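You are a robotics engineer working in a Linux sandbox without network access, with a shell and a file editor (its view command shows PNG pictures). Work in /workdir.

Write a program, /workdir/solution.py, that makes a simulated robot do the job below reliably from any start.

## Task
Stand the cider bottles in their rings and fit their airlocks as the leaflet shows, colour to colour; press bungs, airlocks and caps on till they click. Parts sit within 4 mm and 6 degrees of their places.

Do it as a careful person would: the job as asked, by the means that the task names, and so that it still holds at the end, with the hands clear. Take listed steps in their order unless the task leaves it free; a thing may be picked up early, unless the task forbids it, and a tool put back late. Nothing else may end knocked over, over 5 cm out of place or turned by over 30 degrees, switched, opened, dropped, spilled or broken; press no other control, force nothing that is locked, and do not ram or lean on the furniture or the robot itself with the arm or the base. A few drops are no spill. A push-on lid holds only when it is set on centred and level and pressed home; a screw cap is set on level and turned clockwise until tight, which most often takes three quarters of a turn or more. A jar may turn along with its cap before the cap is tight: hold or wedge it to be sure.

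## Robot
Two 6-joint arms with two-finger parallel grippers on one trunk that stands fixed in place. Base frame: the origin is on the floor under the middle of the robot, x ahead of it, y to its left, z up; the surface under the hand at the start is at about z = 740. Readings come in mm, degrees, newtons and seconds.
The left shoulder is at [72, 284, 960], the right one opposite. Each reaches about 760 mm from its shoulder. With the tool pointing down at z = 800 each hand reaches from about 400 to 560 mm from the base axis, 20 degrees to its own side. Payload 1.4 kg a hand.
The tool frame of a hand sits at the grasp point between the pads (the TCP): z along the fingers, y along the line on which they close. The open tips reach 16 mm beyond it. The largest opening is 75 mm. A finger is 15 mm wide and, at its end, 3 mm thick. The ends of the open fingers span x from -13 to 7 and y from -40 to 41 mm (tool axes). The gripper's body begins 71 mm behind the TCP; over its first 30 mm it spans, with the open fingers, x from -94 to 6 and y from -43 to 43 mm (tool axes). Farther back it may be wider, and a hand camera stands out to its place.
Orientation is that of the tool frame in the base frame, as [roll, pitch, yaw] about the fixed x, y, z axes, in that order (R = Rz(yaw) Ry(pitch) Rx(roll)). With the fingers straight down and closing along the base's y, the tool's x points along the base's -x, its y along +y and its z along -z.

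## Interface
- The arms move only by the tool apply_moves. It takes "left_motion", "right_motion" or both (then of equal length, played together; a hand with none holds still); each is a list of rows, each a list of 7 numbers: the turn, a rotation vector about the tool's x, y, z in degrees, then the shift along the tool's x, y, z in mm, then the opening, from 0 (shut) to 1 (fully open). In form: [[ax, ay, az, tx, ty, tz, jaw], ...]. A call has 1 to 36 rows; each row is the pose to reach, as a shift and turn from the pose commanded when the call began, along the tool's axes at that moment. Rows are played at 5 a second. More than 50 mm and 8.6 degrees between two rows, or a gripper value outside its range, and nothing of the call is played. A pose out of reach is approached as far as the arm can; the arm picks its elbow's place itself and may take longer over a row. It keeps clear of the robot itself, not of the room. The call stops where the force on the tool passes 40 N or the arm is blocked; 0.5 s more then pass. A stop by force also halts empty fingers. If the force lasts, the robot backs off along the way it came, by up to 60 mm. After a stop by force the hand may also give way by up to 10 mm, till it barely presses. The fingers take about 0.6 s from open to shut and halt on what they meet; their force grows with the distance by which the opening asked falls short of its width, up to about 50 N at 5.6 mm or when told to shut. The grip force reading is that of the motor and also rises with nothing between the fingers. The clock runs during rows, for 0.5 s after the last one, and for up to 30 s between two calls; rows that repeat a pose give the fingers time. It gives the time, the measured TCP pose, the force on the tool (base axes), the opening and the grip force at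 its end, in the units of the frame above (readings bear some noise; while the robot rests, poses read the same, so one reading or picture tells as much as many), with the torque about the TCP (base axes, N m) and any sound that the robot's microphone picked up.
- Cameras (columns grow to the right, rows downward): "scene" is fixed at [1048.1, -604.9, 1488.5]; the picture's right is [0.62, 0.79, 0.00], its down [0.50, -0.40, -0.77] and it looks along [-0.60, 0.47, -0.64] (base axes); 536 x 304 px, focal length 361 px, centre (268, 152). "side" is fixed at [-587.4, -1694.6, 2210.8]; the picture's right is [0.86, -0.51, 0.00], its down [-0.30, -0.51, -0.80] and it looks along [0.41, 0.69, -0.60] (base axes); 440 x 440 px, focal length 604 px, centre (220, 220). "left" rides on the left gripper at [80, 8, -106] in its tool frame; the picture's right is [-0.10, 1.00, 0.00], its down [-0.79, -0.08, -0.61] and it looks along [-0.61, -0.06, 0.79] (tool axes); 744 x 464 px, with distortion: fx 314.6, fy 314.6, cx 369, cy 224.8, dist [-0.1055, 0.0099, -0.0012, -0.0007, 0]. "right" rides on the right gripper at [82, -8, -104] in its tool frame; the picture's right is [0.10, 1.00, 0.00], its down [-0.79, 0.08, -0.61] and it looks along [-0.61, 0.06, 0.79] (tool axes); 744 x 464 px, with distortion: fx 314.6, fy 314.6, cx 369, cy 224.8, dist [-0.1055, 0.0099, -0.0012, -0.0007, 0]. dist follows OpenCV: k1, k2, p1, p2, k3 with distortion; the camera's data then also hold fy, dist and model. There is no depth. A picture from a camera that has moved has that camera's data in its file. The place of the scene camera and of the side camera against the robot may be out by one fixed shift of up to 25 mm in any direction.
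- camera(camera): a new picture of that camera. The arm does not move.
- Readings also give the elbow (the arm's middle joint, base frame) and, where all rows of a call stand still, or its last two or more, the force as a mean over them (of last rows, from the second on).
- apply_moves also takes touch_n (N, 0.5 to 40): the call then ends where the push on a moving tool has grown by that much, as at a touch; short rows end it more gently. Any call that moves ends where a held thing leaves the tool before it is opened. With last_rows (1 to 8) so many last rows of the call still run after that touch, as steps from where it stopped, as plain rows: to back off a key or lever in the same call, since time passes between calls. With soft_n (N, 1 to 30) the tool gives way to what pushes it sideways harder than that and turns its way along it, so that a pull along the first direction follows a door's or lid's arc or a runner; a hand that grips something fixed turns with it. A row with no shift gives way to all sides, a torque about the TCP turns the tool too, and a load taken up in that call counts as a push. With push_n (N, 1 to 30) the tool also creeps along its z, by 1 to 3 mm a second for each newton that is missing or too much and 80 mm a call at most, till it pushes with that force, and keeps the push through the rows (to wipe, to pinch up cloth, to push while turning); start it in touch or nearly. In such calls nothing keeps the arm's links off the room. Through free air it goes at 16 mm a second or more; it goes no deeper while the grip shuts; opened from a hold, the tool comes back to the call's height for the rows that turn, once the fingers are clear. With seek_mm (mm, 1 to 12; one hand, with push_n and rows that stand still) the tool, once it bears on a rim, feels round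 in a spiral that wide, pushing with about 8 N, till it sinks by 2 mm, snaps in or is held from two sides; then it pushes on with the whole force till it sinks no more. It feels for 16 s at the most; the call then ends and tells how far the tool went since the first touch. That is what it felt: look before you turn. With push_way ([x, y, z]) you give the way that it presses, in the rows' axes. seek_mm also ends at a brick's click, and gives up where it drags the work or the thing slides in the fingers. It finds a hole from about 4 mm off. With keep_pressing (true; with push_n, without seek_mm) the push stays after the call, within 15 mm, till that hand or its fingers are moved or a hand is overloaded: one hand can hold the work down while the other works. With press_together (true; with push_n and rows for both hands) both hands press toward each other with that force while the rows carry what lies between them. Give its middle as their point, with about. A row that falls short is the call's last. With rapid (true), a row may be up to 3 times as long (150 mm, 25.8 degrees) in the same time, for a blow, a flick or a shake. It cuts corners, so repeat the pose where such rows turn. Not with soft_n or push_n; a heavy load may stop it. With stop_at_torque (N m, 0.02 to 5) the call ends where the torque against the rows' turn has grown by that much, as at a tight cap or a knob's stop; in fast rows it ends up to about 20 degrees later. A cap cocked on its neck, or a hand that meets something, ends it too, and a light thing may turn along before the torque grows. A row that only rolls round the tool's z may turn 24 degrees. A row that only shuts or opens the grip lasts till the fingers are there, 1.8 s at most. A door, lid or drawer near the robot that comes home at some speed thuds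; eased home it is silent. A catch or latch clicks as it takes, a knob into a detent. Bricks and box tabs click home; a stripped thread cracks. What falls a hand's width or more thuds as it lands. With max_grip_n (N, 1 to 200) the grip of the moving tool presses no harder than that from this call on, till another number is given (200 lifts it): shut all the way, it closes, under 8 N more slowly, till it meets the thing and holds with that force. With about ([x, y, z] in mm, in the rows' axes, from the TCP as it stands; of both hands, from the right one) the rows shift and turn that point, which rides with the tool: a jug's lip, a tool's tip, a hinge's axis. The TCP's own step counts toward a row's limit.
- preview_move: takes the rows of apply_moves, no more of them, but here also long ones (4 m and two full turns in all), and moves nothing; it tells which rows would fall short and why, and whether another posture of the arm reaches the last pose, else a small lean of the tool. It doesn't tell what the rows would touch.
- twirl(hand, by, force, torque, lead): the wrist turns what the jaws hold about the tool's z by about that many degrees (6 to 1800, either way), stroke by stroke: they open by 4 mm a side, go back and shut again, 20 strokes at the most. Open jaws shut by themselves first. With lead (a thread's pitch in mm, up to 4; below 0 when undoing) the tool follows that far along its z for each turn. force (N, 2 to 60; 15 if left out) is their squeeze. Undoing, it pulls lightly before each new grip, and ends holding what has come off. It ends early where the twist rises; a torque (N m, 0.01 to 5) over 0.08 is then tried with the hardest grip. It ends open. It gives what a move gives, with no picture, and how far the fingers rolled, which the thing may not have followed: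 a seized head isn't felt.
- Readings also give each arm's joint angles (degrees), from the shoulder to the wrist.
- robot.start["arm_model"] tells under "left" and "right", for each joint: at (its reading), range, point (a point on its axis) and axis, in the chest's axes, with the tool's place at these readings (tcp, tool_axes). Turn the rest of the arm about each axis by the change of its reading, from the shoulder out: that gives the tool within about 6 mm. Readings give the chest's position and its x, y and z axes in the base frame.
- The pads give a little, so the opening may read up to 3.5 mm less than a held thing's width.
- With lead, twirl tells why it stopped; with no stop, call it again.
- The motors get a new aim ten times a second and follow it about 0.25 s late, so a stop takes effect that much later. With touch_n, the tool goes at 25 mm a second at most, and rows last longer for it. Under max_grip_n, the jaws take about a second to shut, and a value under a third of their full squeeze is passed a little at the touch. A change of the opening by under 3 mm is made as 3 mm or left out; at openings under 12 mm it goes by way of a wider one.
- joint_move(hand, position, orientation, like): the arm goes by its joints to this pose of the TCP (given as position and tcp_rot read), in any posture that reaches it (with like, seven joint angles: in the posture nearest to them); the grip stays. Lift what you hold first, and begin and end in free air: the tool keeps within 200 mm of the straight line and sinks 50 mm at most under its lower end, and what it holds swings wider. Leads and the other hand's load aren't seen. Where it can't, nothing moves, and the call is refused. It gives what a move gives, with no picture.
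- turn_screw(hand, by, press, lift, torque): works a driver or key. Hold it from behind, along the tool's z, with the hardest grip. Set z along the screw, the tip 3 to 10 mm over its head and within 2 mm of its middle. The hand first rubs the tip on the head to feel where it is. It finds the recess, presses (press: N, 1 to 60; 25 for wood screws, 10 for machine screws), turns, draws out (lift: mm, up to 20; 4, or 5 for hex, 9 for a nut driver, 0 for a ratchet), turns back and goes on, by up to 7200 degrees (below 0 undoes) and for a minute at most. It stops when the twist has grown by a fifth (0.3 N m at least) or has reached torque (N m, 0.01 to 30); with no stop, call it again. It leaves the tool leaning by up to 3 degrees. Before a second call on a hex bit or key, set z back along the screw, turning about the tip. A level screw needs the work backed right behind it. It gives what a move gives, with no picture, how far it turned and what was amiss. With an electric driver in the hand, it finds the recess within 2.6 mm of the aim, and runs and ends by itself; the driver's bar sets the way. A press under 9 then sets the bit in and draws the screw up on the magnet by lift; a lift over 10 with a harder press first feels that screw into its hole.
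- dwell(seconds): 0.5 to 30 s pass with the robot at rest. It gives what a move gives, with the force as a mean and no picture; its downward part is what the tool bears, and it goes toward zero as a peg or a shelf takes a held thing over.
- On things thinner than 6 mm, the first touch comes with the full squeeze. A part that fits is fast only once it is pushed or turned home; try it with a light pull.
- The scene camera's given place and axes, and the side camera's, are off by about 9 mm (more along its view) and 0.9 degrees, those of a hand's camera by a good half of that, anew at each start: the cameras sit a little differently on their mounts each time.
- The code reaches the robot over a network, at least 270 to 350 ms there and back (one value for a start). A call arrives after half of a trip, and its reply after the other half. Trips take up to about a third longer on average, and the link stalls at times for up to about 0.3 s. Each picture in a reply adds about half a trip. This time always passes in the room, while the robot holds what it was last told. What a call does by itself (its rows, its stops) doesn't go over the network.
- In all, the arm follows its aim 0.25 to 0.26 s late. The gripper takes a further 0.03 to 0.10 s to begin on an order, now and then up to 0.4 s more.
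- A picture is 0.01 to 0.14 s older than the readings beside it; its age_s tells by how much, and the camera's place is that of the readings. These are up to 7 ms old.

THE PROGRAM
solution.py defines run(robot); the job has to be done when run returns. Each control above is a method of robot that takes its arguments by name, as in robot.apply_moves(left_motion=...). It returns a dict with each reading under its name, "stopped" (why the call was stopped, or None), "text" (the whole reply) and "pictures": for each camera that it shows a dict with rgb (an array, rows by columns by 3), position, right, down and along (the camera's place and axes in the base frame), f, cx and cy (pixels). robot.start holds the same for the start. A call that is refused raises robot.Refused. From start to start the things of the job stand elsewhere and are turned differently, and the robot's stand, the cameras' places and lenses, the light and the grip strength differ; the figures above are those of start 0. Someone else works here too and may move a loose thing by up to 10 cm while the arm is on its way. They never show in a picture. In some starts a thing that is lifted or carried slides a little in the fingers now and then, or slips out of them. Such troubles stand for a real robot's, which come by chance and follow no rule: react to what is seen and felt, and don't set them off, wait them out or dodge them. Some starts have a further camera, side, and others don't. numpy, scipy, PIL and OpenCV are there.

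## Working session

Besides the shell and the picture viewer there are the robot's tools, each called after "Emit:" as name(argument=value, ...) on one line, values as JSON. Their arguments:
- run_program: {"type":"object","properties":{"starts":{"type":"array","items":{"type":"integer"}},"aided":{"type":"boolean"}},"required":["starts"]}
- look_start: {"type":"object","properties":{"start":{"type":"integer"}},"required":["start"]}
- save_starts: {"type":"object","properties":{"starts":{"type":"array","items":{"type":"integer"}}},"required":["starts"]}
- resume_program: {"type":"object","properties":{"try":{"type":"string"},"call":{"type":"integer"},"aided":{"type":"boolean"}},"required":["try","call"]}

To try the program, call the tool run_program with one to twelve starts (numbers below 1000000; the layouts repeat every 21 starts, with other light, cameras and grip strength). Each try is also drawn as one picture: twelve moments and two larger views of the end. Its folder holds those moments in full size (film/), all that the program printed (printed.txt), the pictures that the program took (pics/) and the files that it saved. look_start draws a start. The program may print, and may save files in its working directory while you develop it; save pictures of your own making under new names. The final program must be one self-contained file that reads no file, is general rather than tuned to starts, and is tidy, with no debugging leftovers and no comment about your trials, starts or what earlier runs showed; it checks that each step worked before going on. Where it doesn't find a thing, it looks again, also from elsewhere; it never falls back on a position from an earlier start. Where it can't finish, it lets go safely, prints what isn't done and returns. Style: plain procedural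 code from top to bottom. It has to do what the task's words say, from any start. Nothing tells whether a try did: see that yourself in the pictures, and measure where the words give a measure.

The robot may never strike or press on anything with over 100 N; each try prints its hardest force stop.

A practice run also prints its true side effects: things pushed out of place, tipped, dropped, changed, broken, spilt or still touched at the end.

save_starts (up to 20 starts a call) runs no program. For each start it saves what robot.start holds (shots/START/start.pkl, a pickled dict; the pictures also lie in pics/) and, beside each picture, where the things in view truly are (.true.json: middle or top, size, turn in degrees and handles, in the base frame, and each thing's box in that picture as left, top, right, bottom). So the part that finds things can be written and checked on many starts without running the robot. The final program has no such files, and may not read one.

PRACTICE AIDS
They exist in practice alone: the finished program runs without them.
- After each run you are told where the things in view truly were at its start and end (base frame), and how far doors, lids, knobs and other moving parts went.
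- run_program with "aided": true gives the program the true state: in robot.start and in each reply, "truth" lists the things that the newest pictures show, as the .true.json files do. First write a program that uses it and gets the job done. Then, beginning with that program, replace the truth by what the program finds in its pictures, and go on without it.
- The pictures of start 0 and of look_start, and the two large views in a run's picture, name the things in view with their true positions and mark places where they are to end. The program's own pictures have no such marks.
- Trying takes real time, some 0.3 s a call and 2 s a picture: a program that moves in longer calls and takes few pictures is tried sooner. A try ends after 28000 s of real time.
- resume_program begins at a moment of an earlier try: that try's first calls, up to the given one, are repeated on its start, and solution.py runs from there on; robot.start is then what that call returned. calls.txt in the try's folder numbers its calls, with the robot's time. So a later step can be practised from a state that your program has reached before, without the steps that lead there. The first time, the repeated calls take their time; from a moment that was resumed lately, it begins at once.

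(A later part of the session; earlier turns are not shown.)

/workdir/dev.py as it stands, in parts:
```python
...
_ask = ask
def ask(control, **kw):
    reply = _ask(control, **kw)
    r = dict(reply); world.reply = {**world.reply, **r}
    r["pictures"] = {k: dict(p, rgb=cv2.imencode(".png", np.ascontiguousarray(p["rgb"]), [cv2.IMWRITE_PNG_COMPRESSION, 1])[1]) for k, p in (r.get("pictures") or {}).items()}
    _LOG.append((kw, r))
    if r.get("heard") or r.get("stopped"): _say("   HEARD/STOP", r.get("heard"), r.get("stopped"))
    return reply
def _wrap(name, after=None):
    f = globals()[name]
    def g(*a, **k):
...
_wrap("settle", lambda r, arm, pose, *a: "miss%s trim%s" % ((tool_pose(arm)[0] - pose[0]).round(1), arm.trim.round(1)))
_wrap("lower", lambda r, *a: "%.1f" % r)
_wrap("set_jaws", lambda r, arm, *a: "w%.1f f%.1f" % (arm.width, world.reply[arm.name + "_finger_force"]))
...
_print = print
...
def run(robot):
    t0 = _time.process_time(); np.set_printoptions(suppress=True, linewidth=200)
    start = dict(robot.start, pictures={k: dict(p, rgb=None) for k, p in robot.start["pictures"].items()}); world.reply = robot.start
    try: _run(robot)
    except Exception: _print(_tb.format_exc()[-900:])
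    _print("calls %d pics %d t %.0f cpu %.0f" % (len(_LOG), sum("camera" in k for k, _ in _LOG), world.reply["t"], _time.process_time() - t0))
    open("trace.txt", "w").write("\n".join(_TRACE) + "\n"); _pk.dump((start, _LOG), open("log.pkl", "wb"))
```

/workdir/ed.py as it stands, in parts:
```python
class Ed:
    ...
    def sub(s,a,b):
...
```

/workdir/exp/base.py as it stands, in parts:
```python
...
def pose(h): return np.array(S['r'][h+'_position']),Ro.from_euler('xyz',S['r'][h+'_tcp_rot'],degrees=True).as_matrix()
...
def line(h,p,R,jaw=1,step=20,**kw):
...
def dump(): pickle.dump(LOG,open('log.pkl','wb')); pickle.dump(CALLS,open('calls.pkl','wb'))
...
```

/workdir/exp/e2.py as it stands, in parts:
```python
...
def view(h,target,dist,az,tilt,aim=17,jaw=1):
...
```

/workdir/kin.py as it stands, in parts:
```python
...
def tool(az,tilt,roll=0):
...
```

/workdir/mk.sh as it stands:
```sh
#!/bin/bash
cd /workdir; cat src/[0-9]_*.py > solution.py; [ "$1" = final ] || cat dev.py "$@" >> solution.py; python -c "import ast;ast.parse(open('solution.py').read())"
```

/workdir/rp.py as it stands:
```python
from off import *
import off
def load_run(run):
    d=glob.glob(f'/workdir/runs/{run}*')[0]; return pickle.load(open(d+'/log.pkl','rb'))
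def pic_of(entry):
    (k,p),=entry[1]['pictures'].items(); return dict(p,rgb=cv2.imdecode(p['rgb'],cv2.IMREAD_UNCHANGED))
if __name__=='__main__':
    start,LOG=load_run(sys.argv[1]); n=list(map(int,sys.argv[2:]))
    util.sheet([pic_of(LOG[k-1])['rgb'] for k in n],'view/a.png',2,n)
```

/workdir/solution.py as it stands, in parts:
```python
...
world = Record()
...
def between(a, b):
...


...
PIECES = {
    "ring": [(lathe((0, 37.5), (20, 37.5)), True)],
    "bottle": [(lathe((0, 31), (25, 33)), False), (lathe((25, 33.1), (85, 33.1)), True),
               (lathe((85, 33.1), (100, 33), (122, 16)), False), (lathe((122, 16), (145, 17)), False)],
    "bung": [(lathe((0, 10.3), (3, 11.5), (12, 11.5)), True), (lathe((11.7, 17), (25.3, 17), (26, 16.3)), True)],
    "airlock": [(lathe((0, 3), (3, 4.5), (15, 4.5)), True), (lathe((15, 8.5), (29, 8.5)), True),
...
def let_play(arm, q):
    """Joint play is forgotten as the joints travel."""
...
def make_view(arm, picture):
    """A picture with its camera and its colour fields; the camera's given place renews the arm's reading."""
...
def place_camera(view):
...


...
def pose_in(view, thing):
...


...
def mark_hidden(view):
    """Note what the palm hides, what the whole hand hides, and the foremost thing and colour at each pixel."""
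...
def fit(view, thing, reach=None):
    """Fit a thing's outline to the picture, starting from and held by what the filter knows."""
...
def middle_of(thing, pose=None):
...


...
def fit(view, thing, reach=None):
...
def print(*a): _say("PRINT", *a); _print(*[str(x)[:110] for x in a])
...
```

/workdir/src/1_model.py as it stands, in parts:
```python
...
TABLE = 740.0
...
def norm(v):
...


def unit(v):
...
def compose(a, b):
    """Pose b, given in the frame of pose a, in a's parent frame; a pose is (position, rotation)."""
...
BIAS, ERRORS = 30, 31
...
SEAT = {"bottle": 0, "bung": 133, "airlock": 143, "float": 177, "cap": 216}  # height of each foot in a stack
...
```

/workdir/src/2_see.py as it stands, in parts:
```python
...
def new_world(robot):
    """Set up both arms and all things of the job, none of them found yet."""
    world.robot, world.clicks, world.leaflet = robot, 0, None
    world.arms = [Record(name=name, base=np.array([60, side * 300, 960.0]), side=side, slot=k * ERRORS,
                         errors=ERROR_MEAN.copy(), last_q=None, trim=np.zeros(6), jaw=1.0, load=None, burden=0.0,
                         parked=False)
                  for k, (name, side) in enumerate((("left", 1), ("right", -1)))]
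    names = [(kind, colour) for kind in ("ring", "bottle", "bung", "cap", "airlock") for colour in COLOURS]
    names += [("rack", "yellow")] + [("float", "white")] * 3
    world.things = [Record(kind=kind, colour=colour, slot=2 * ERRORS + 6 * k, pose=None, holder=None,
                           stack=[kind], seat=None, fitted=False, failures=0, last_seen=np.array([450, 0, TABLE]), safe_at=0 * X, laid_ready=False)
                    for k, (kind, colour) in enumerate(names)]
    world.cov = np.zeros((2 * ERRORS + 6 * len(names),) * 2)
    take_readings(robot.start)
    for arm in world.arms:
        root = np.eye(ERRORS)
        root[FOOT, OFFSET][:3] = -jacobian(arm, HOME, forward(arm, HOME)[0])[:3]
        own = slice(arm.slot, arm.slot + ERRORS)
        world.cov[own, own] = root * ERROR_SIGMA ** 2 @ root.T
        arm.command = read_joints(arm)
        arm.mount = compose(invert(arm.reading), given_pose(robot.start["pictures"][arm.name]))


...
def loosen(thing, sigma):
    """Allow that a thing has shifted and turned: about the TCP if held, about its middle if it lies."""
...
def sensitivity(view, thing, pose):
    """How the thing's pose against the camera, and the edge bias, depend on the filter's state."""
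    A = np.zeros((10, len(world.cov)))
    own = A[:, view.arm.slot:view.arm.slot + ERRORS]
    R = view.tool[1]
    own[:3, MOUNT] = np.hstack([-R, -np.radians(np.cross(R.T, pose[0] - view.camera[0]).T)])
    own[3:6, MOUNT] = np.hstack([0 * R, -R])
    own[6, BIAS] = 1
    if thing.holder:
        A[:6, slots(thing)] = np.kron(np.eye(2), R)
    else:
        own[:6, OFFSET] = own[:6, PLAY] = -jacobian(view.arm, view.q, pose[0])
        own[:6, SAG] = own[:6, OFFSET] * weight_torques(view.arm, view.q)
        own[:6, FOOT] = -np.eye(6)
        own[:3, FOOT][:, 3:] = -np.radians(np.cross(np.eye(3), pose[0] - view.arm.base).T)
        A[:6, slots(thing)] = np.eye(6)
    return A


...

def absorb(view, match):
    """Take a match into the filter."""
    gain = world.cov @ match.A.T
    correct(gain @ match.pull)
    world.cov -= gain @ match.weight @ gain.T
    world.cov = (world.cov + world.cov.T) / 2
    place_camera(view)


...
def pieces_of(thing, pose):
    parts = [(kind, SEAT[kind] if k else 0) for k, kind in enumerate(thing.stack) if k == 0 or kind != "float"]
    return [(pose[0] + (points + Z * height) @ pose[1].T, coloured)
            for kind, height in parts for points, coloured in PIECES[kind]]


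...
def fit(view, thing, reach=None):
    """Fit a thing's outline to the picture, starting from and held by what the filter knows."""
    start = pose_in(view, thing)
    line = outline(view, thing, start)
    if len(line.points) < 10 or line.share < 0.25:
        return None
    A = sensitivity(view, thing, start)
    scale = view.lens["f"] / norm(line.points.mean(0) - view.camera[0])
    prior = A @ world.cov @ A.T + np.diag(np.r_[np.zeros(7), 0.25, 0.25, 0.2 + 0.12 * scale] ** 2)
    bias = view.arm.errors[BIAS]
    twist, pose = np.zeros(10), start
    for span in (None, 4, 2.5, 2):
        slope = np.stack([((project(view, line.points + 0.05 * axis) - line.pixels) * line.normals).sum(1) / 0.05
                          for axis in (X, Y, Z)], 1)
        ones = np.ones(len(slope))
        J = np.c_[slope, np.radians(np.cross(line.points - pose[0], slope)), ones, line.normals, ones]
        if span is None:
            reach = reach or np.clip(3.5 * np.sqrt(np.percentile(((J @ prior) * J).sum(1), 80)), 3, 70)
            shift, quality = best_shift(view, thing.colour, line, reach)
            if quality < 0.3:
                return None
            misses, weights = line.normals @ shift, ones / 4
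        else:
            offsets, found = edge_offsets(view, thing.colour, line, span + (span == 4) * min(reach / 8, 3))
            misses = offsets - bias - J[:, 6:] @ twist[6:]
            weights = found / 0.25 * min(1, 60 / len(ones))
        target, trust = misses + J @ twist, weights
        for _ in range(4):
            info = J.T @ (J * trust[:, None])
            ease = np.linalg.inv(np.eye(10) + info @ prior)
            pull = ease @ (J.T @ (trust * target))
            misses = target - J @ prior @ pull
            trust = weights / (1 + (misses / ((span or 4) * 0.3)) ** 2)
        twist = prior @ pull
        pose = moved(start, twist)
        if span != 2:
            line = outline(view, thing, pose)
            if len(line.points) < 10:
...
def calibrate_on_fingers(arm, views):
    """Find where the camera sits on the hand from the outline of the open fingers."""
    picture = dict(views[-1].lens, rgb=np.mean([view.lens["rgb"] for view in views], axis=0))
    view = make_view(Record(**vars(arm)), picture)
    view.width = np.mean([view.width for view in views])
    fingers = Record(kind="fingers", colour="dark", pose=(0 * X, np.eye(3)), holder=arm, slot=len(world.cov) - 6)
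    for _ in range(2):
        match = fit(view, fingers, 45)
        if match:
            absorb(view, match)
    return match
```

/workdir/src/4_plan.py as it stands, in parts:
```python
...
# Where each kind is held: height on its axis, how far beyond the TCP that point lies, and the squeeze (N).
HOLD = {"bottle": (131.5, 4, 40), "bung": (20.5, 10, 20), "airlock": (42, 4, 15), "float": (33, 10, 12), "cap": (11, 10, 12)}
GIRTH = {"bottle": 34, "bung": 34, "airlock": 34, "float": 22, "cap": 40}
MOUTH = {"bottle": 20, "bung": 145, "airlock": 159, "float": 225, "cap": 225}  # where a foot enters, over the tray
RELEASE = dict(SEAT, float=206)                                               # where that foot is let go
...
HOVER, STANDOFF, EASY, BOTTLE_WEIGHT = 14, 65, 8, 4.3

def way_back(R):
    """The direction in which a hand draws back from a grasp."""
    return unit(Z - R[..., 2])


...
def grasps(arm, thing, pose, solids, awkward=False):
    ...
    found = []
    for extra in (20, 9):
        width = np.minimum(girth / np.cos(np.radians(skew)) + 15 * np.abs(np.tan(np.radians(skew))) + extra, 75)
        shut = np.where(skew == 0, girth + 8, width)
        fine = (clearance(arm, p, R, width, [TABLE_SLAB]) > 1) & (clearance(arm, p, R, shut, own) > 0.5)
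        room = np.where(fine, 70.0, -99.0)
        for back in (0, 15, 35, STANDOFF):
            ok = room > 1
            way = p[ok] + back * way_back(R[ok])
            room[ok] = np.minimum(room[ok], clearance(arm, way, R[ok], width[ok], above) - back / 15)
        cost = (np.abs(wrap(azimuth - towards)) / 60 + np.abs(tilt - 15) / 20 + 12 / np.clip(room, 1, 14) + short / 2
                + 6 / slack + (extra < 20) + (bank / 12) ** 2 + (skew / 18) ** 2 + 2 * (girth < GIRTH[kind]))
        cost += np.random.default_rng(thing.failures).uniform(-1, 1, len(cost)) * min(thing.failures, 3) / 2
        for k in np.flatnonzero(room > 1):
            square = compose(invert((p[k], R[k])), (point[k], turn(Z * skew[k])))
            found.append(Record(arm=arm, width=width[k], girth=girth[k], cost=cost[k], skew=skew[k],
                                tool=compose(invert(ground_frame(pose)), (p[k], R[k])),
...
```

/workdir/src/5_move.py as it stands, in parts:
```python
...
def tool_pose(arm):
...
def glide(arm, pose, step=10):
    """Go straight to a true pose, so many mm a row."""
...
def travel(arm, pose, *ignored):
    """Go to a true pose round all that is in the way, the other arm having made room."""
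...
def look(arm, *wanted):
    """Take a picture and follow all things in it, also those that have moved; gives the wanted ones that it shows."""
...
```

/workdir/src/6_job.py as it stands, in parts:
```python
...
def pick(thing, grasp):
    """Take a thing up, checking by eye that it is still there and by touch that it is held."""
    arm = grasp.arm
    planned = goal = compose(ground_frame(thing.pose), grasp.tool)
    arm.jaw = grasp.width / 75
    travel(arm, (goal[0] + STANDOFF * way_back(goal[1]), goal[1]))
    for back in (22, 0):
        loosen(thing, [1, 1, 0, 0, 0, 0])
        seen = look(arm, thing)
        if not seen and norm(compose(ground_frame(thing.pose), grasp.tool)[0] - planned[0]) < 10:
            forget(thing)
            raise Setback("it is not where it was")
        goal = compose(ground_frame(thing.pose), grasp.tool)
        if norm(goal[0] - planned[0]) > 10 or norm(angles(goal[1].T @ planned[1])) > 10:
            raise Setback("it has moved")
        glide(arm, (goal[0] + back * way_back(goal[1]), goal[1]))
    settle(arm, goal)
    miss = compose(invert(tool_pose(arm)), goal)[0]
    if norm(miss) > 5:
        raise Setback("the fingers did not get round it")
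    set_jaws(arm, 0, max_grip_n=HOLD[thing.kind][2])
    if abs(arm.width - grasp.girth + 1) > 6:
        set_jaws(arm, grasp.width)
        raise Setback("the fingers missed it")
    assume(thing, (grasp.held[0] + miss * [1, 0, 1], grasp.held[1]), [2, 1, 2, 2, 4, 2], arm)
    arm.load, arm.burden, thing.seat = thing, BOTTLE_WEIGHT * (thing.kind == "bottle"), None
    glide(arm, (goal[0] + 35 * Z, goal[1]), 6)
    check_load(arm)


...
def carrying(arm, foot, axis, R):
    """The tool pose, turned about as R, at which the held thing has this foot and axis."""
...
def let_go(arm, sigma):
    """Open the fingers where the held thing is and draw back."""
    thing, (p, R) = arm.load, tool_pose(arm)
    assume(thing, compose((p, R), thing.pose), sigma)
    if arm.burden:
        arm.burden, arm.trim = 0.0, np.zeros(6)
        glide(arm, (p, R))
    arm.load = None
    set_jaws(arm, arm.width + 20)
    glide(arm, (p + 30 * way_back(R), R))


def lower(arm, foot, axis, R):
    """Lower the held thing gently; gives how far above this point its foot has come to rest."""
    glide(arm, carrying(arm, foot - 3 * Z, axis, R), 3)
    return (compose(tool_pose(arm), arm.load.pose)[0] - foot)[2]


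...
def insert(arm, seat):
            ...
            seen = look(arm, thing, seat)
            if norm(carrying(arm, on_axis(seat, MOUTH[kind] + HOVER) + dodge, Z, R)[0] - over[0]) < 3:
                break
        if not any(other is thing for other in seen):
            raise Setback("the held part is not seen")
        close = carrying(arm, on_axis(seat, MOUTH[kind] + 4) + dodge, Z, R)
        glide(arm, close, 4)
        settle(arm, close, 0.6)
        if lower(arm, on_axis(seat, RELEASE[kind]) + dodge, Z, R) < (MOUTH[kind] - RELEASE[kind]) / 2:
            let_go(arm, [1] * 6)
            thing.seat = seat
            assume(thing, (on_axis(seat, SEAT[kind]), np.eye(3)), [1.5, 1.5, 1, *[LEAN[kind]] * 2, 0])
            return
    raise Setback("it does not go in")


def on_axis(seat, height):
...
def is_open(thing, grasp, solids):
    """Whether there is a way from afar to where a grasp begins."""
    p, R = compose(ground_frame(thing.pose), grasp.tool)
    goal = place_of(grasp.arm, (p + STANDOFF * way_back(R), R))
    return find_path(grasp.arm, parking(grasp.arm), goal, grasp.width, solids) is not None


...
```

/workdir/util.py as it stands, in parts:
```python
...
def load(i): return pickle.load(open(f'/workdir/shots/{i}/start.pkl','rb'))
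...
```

View /workdir/view/a.png

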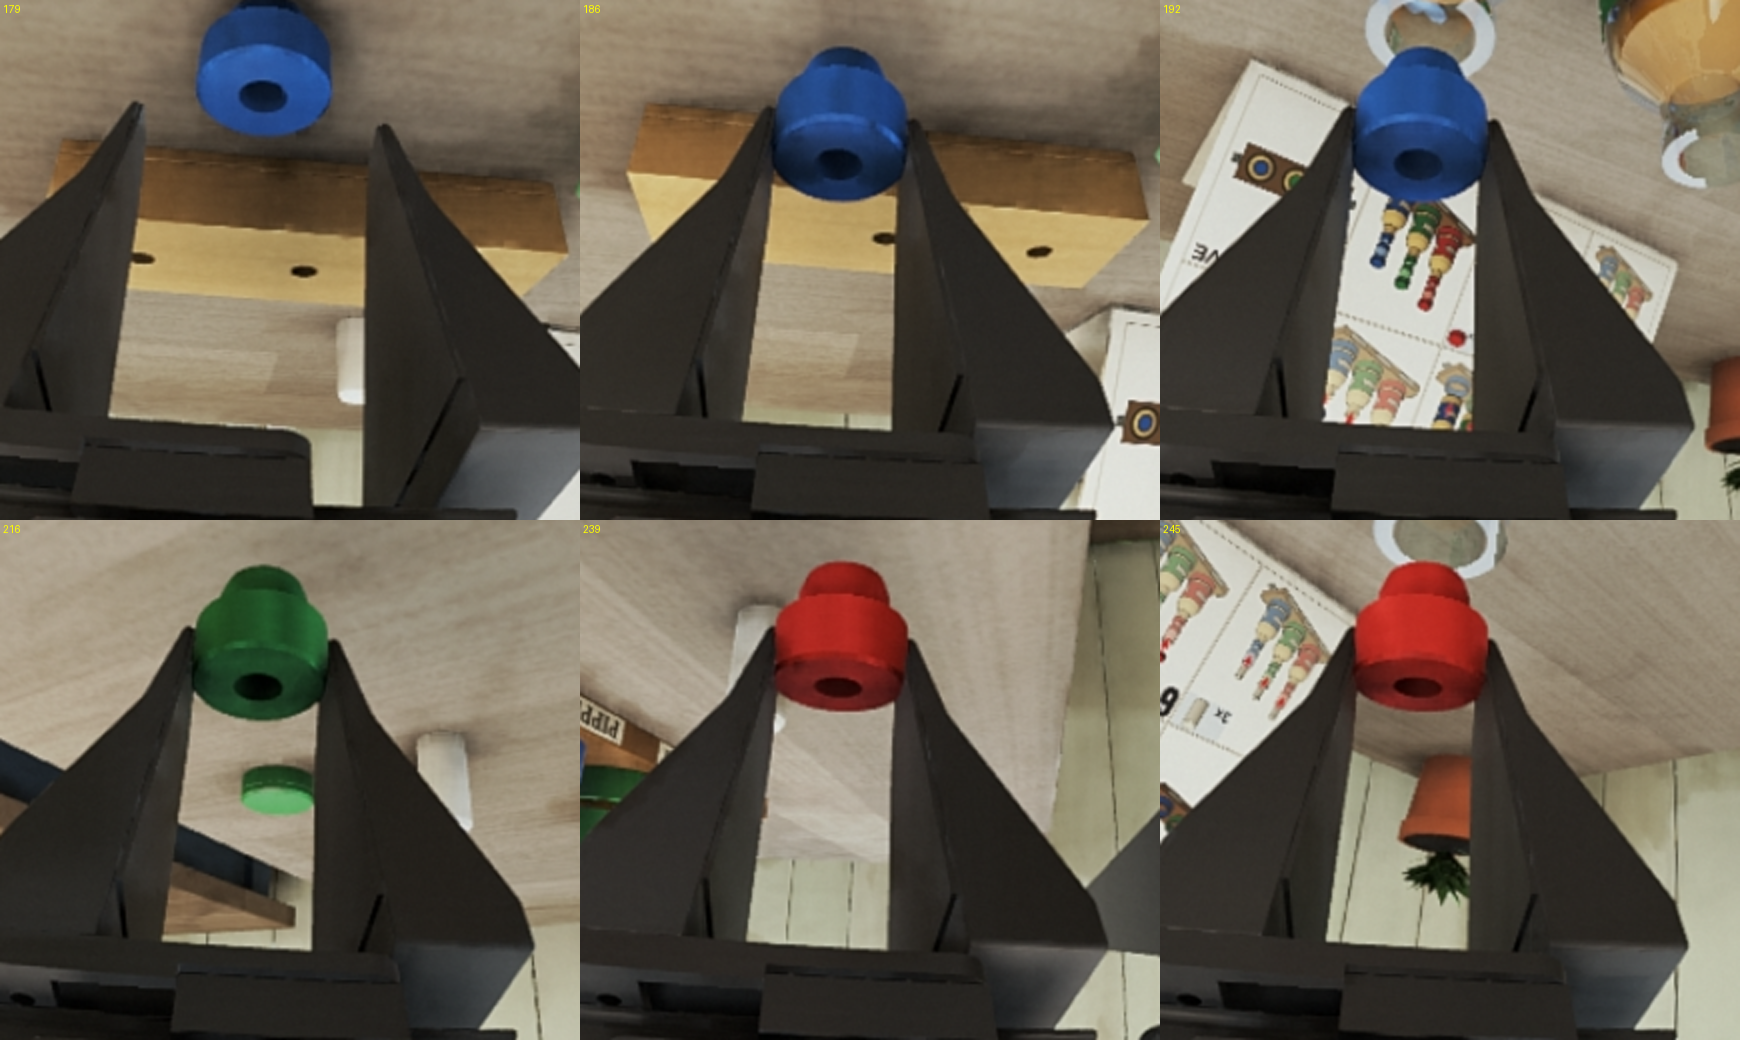

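```bash
cd /workdir && cat > replay.py <<'EOF'
"""python replay.py RUN n1 n2 ... : replays a run's own program on its log; pickles the world just before calls n (1-based) are answered"""
import sys,glob,pickle,cv2,os,copy
d=glob.glob(f'/workdir/runs/{sys.argv[1]}*')[0]; stops=sorted(map(int,sys.argv[2:]))
start,LOG=pickle.load(open(d+'/log.pkl','rb'))
src=open(d+'/solution.py').read().split('# ======== development wrapper')[0]
G={}; exec(compile(src,'sol','exec'),G)
class Done(BaseException): pass
class Rb:
    class Refused(Exception): pass
    n=0
    def call(s,**kw):
        s.n+=1
        if s.n in stops:
            w=G['world']; pickle.dump({k:v for k,v in vars(w).items() if k!='robot'},open(f'/tmp/w_{sys.argv[1]}_{s.n}.pkl','wb'))
            if s.n==stops[-1]: raise Done
        k,r=LOG[s.n-1]; assert set(k)==set(kw),(s.n,set(k),set(kw))
        return dict(r,pictures={h:dict(p,rgb=cv2.imdecode(p['rgb'],cv2.IMREAD_UNCHANGED)) for h,p in r['pictures'].items()})
    camera=apply_moves=call
rb=Rb(); rb.start=start
try: G['run'](rb)
except Done: pass
EOF
cat >> rp.py <<'EOF'
def state(run,n,LOG):
    vars(world).update(pickle.load(open(f'/tmp/w_{run}_{n}.pkl','rb')))
    (h,p),=LOG[n-1][1]['pictures'].items(); arm=world.arms[h=='right']
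    v=make_view(arm,pic_of(LOG[n-1])); let_play(arm,v.q); place_camera(v); mark_hidden(v); return v
EOF
python - <<'EOF'
s=open('/workdir/rp.py').read()
i=s.index("if __name__"); j=s.index("def state")
open('/workdir/rp.py','w').write(s[:i]+s[j:]+s[i:j])
EOF
export OMP_NUM_THREADS=1; time python replay.py 021 39 54 186 189 192 202 215 239 257
cat > t21.py <<'EOF'
from rp import *
start,LOG=load_run('021')
base=[p.copy() for p,_ in PIECES['bung']]
for n in (186,215,239):
    v=state('021',n,LOG); t=v.arm.load; print(n,v.width)
    R=t.pose[1]; y=R.T@Y; x=np.cross(y,Z)
    for sy in (1,.93,.9,.87,.84,.81):
        row=[]
        for sx in (1,1.04,1.08):
            M=np.eye(3)+(sy-1)*np.outer(y,y)+(sx-1)*np.outer(x,x)
            PIECES['bung']=[(p@M.T,True) for p in base]
            m=fit(v,t)
            row.append('%.2f s%.1f d%s a%.0f r%.2f'%(m.score,m.surprise,(middle_of(t,m.pose)-middle_of(t,pose_in(v,t))).round(1),between(m.pose[1][:,2],pose_in(v,t)[1][:,2]),np.sqrt((m.misses[m.found]**2).mean())) if m else None)
        print(sy,*row,sep=' | ')
EOF
python t21.py
```

```text
green bottle: it is not where it was
green bottle: it is not where it was
green bottle: it is not where it was
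green bottle: it is not where it was
green bottle: it is not where it was
green bottle: it is not where it was
blue bung: it has moved
blue bung: it does not sit on its bottle
green bung: it has moved
186 29.4
1 | 0.72 s2.8 d[ 2.1 -0.7 -1.3] a4 r0.67 | 0.66 s2.8 d[ 2.9 -0.5 -1.8] a3 r0.89 | 0.75 s3.1 d[ 3.2 -0.4 -2. ] a3 r0.48
0.93 | 0.95 s1.2 d[ 1.7  0.1 -0.8] a0 r0.58 | 0.99 s1.6 d[ 1.9  0.1 -0.9] a2 r0.42 | 0.99 s2.1 d[ 2.3  0.1 -1.2] a3 r0.34
0.9 | 0.95 s0.5 d[0.4 0.1 0.2] a1 r0.34 | 0.95 s1.1 d[ 1.1  0.1 -0.2] a2 r0.35 | 0.95 s1.7 d[ 1.7  0.1 -0.7] a4 r0.43
0.87 | 0.94 s0.7 d[-0.1  0.1  0.6] a2 r0.49 | 0.91 s1.1 d[0.5 0.1 0.2] a3 r0.56 | 0.92 s1.5 d[0.7 0.1 0. ] a4 r0.62
0.84 | 0.93 s1.2 d[-0.8  0.   1.1] a2 r0.69 | 0.84 s1.3 d[-0.7  0.   1.1] a4 r0.76 | 0.79 s1.6 d[-0.7 -0.   1.1] a5 r0.86
0.81 | 0.72 s1.7 d[-1.5 -0.1  1.5] a2 r0.81 | 0.64 s1.4 d[-1.1 -0.   1.2] a3 r0.91 | 0.64 s2.2 d[-2.6 -0.1  2.3] a6 r0.95
215 29.4
1 | 0.72 s4.4 d[ 5.7 -3.9 -3.8] a9 r0.55 | 0.70 s2.6 d[ 1.7 -1.8 -1.7] a4 r0.90 | 0.70 s2.6 d[ 2.3 -2.1 -2.1] a3 r0.93
0.93 | 0.97 s0.9 d[ 1.  -0.6 -0.6] a2 r0.63 | 1.00 s1.1 d[ 1.  -0.6 -0.6] a1 r0.49 | 0.99 s1.4 d[ 1.3 -0.8 -0.7] a2 r0.41
0.9 | 0.99 s0.6 d[-0.3  0.3  0.5] a1 r0.39 | 0.99 s0.7 d[ 0.2 -0.1  0.1] a2 r0.35 | 0.99 s1.2 d[ 0.7 -0.4 -0.2] a3 r0.34
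0.87 | 0.99 s1.4 d[-0.6  0.5  0.8] a2 r0.37 | 0.96 s1.5 d[-0.3  0.3  0.6] a3 r0.46 | 0.97 s1.6 d[-0.   0.1  0.4] a4 r0.56
0.84 | 0.88 s1.9 d[-1.1  0.6  1.1] a2 r0.57 | 0.87 s1.9 d[-1.   0.6  1. ] a4 r0.66 | 0.79 s1.9 d[-0.8  0.4  0.9] a5 r0.69
0.81 | 0.73 s2.5 d[-1.8  1.   1.6] a3 r0.60 | 0.71 s2.6 d[-1.5  0.7  1.5] a5 r0.68 | 0.71 s3.1 d[-1.3  0.5  1.6] a8 r0.64
239 27.6
1 | 0.68 s3.1 d[ 1.1  1.2 -1.8] a6 r0.67 | 0.75 s3.6 d[ 1.3  1.7 -2.1] a6 r0.51 | 0.60 s2.4 d[ 0.9  2.  -2.2] a4 r0.49
0.93 | 0.76 s1.3 d[-0.3  0.2 -1. ] a2 r0.85 | 0.74 s1.0 d[ 0.1  0.7 -1.3] a1 r0.76 | 0.82 s1.2 d[ 0.2  1.3 -1.5] a1 r0.64
0.9 | 0.90 s0.5 d[-0.3 -0.8 -0.3] a1 r0.57 | 0.88 s0.5 d[-0.2 -0.4 -0.5] a2 r0.52 | 0.90 s0.7 d[-0.1  0.  -0.6] a2 r0.53
0.87 | 0.92 s1.4 d[-0.5 -1.1 -0.1] a2 r0.53 | 0.92 s1.4 d[-0.4 -0.6 -0.3] a3 r0.51 | 0.96 s1.5 d[-0.2 -0.1 -0.5] a3 r0.50
0.84 | 0.89 s2.1 d[-0.7 -1.5  0.1] a2 r0.50 | 0.92 s2.1 d[-0.5 -1.  -0.1] a3 r0.53 | 0.89 s2.1 d[-0.5 -0.8 -0.1] a4 r0.53
0.81 | 0.72 s2.6 d[-1.  -2.4  0.7] a4 r0.49 | 0.72 s2.7 d[-1.  -2.3  0.8] a5 r0.44 | 0.72 s2.8 d[-1.  -2.2  0.8] a6 r0.44
real	0m38.107s
user	0m37.554s
sys	0m0.289s
```

```bash
cd /workdir && cat > p.py <<'EOF'
from ed import Ed
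e=Ed('2_see.py')
e.sub('''    world.things = [Record(kind=kind, colour=colour, slot=2 * ERRORS + 6 * k, pose=None, holder=None,
                           stack=[kind], seat=None, fitted=False, failures=0, last_seen=np.array([450, 0, TABLE]), safe_at=0 * X, laid_ready=False)
''','''    world.things = [Record(kind=kind, colour=colour, slot=2 * ERRORS + 6 * k, pose=None, holder=None, squash=0.0,
                           stack=[kind], seat=None, fitted=False, failures=0, laid_ready=False,
                           last_seen=np.array([450, 0, TABLE]), safe_at=0 * X)
''')
e.sub('''    A = np.zeros((10, len(world.cov)))
''','''    A = np.zeros((11, len(world.cov)))
''')
e.sub('''    parts = [(kind, SEAT[kind] if k else 0) for k, kind in enumerate(thing.stack) if k == 0 or kind != "float"]
    return [(pose[0] + (points + Z * height) @ pose[1].T, coloured)
''','''    """The convex pieces of a thing and of what is fitted to it; a held one is squashed between the jaws."""
    parts = [(kind, SEAT[kind] if k else 0) for k, kind in enumerate(thing.stack) if k == 0 or kind != "float"]
    R = pose[1] @ (np.eye(3) - thing.squash * np.outer(*thing.pose[1][[1, 1]])) if thing.holder else pose[1]
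    return [(pose[0] + (points + Z * height) @ R.T, coloured)
''')
e.sub('''    """Fit a thing's outline to the picture, starting from and held by what the filter knows."""
''','''    """Fit a thing's outline to the picture, starting from and held by what the filter knows.

    The unknowns are its shift and turn, the edge bias, this outline's own shift and bias, and its squash.
    """
''')
e.sub('''    prior = A @ world.cov @ A.T + np.diag(np.r_[np.zeros(7), 0.25, 0.25, 0.2 + 0.12 * scale] ** 2)
    bias = view.arm.errors[BIAS]
    twist, pose = np.zeros(10), start
''','''    give = 0.3 * thing.squash if thing.holder else 0
    prior = A @ world.cov @ A.T + np.diag(np.r_[np.zeros(7), 0.25, 0.25, 0.2 + 0.12 * scale, give] ** 2)
    bias, jaws = view.arm.errors[BIAS], view.tool[1][:, 1]
    twist, pose = np.zeros(11), start
''')
e.sub('''        ones = np.ones(len(slope))
        J = np.c_[slope, np.radians(np.cross(line.points - pose[0], slope)), ones, line.normals, ones]
''','''        ones, spokes = np.ones(len(slope)), line.points - pose[0]
        J = np.c_[slope, np.radians(np.cross(spokes, slope)), ones, line.normals, ones, (spokes @ jaws) * (slope @ jaws)]
''')
e.sub("np.linalg.inv(np.eye(10) + info @ prior)","np.linalg.inv(np.eye(11) + info @ prior)")
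e.sub('''    fingers = Record(kind="fingers", colour="dark", pose=(0 * X, np.eye(3)), holder=arm, slot=len(world.cov) - 6)
''','''    fingers = Record(kind="fingers", colour="dark", pose=(0 * X, np.eye(3)), holder=arm, squash=0.0,
                     slot=len(world.cov) - 6)
''')
e.sub('''            absorb(view, match)
    return match''','''            absorb(view, match)''')

e=Ed('4_plan.py')
e.sub('"bung": (20.5, 10, 20)','"bung": (20.5, 10, 14)')
e.sub('''def way_back(R):
    """The direction in which a hand draws back from a grasp."""
    return unit(Z - R[..., 2])
''','''def way_back(R, kind=None):
    """The direction in which a hand draws back from a grasp; from a bottle, so that the label stays in view."""
    return unit(0.55 * R[..., 0] + 0.15 * Z - R[..., 2] if kind == "bottle" else Z - R[..., 2])
''')
e.sub("way = p[ok] + back * way_back(R[ok])","way = p[ok] + back * way_back(R[ok], kind)")
e=Ed('6_job.py')
e.sub("travel(arm, (goal[0] + STANDOFF * way_back(goal[1]), goal[1]))","travel(arm, (goal[0] + STANDOFF * way_back(goal[1], thing.kind), goal[1]))")
e.sub("glide(arm, (goal[0] + back * way_back(goal[1]), goal[1]))","glide(arm, (goal[0] + back * way_back(goal[1], thing.kind), goal[1]))")
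e.sub("(p + STANDOFF * way_back(R), R))","(p + STANDOFF * way_back(R, thing.kind), R))")
e.sub('''    arm.load, arm.burden, thing.seat = thing, BOTTLE_WEIGHT * (thing.kind == "bottle"), None
''','''    thing.squash = np.clip(1 - (arm.width + 1.5) / grasp.girth, 0, 0.15) * (thing.kind == "bung")
    arm.load, arm.burden, thing.seat = thing, BOTTLE_WEIGHT * (thing.kind == "bottle"), None
''')
e.sub("    glide(arm, (p + 30 * way_back(R), R))\n\n\ndef lower","    glide(arm, (p + 30 * way_back(R, thing.kind), R))\n\n\ndef lower")
e.sub('''    """Lower the held thing gently; gives how far above this point its foot has come to rest."""
    glide(arm, carrying(arm, foot - 3 * Z, axis, R), 3)
    return (compose(tool_pose(arm), arm.load.pose)[0] - foot)[2]
''','''    """Lower the held thing gently till its foot bears on this point."""
    glide(arm, carrying(arm, foot - 3 * Z, axis, R), 3)
''')
e.sub('''        if lower(arm, on_axis(seat, RELEASE[kind]) + dodge, Z, R) < (MOUTH[kind] - RELEASE[kind]) / 2:
''','''        lower(arm, on_axis(seat, RELEASE[kind]) + dodge, Z, R)
        loosen(thing, [1.5, 0.3, 1.5, 1, 4, 1])
        look(arm, thing, seat)
        short = compose(tool_pose(arm), thing.pose)[0] - on_axis(seat, RELEASE[kind])
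        if norm(short) < (MOUTH[kind] - RELEASE[kind]) / 2:
''')
s=open('dev.py').read()
s=s.replace('''_wrap("lower", lambda r, *a: "%.1f" % r)''','''_wrap("lower", lambda r, arm, foot, *a: "%s" % (compose(tool_pose(arm), arm.load.pose)[0] - foot).round(1))''')
s=s.replace('''def ask(control, **kw):
''','''_CAP = [800, 14]
def ask(control, **kw):
    if len(_LOG) >= _CAP[0] or sum("PRINT" in x for x in _TRACE) > _CAP[1]: raise KeyError("dev cap")
''').replace("_print(_tb.format_exc()[-900:])","_print(_tb.format_exc()[-900:] if 'dev cap' not in _tb.format_exc()[-30:] else 'DEV CAP')")
open('dev.py','w').write(s)
EOF
python p.py && bash mk.sh && cat > t21.py <<'EOF'
from rp import *
start,LOG=load_run('021')
for n in (186,215,239):
    v=state('021',n,LOG); t=v.arm.load; t.squash=1-(v.width+1.5)/34
    for x in world.things: x.squash=getattr(x,'squash',0)
    m=fit(v,t)
    print('%.2f s%.1f d%s a%.0f r%.2f'%(m.score,m.surprise,(middle_of(t,m.pose)-middle_of(t,pose_in(v,t))).round(1),between(m.pose[1][:,2],pose_in(v,t)[1][:,2]),np.sqrt((m.misses[m.found]**2).mean())))
EOF
python t21.py; python mock.py 0
```

```text
L0 bot-g:r42 bot-b:l44 bot-r:l16 bun-b:r16 bun-g:r20 bun-r:r32 air-b:r24> air-b:r-24 air-g:r12> air-g:r-24 air-r:r16> air-r:l-24 flo-w:r46 flo-w:r32 flo-w:r28 cap-g:r28 cap-b:r28 cap-r:r38 OK | 374c 2538r 114p 24s
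Traceback (most recent call last):
  File "/workdir/t21.py", line 4, in <module>
    v=state('021',n,LOG); t=v.arm.load; t.squash=1-(v.width+1.5)/34
  File "/workdir/rp.py", line 10, in state
    v=make_view(arm,pic_of(LOG[n-1])); let_play(arm,v.q); place_camera(v); mark_hidden(v); return v
                                                                           ~~~~~~~~~~~^^^
  File "/workdir/src/2_see.py", line 225, in mark_hidden
    paint_thing(mask, view, view.arm.load)
    ~~~~~~~~~~~^^^^^^^^^^^^^^^^^^^^^^^^^^^
  File "/workdir/src/2_see.py", line 211, in paint_thing
    for points, _ in pieces_of(thing, pose_in(view, thing)):
                     ~~~~~~~~~^^^^^^^^^^^^^^^^^^^^^^^^^^^^^
  File "/workdir/src/2_see.py", line 205, in pieces_of
    R = pose[1] @ (np.eye(3) - thing.squash * np.outer(*thing.pose[1][[1, 1]])) if thing.holder else pose[1]
                               ^^^^^^^^^^^^
AttributeError: 'types.SimpleNamespace' object has no attribute 'squash'
```

```bash
cd /workdir && sed -i 's/^    (h,p),=LOG\[n-1\]\[1\]/    for x in world.things: x.squash=getattr(x,"squash",0)\n&/' rp.py && python t21.py
```

```text
0.97 s1.0 d[0.2 0.1 0.4] a2 r0.30
0.97 s1.2 d[-0.4  0.4  0.6] a1 r0.33
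0.95 s1.5 d[-0.5 -1.  -0.2] a1 r0.51
```

Emit:
run_program(starts=[21], aided=true)

```text
start 21: the program ran to its end; ended at 1223 s after 663 calls; force stops 0; side effects: none; picture: runs/022_start21/film.png
truly, at the start (base frame, mm): red trial bottle middle [316.0, 210.0, 812.0], turned -42.0 degrees; airlock float middle [316.0, -224.0, 762.0], turned 169.0 degrees; green trial bottle middle [641.0, -34.0, 812.0], turned 47.0 degrees; airlock float middle [488.0, -501.0, 762.0], turned 174.0 degrees; blue trial bottle middle [628.0, 107.0, 812.0], turned 46.0 degrees; airlock float middle [739.0, -301.0, 762.0], turned -62.0 degrees; red bung middle [262.0, -297.0, 753.0], turned -41.0 degrees; red airlock middle [524.0, -539.0, 757.0], turned 75.0 degrees; red airlock cap middle [336.0, -394.0, 747.0], turned -163.0 degrees; green bung middle [321.0, -492.0, 753.0], turned -78.0 degrees; green airlock middle [522.0, -249.0, 757.0], turned -110.0 degrees; green airlock cap middle [495.0, -595.0, 747.0], turned 54.0 degrees; blue bung middle [532.0, -426.0, 753.0], turned -126.0 degrees; blue airlock middle [599.0, -146.0, 757.0], turned -10.0 degrees; blue airlock cap middle [463.0, -331.0, 747.0], turned 29.0 degrees; airlock rack middle [610.0, -350.0, 755.0], turned -90.0 degrees
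truly, at the end (base frame, mm): red trial bottle middle [500.0, 50.0, 832.0], turned -83.0 degrees; airlock float middle [502.0, -149.0, 959.0], turned 154.0 degrees; green trial bottle middle [500.0, -49.0, 832.0], turned 54.0 degrees; airlock float middle [497.0, -50.0, 959.0], turned -133.0 degrees; blue trial bottle middle [501.0, -150.0, 832.0], turned 28.0 degrees; airlock float middle [502.0, 51.0, 959.0], turned -13.0 degrees; red bung middle [500.0, 50.0, 906.0], turned -73.0 degrees; red airlock middle [500.0, 50.0, 944.0], turned 31.0 degrees; red airlock cap middle [500.0, 50.0, 983.0], turned -83.0 degrees; green bung middle [500.0, -49.0, 906.0], turned -12.0 degrees; green airlock middle [500.0, -49.0, 944.0], turned 91.0 degrees; green airlock cap middle [500.0, -49.0, 983.0], turned 118.0 degrees; blue bung middle [501.0, -150.0, 906.0], turned -94.0 degrees; blue airlock middle [501.0, -150.0, 944.0], turned 168.0 degrees; blue airlock cap middle [501.0, -150.0, 983.0], turned 54.0 degrees
blue airlock: it has moved
All three bottles are fitted.
calls 663 pics 137 t 1222 cpu 59
```

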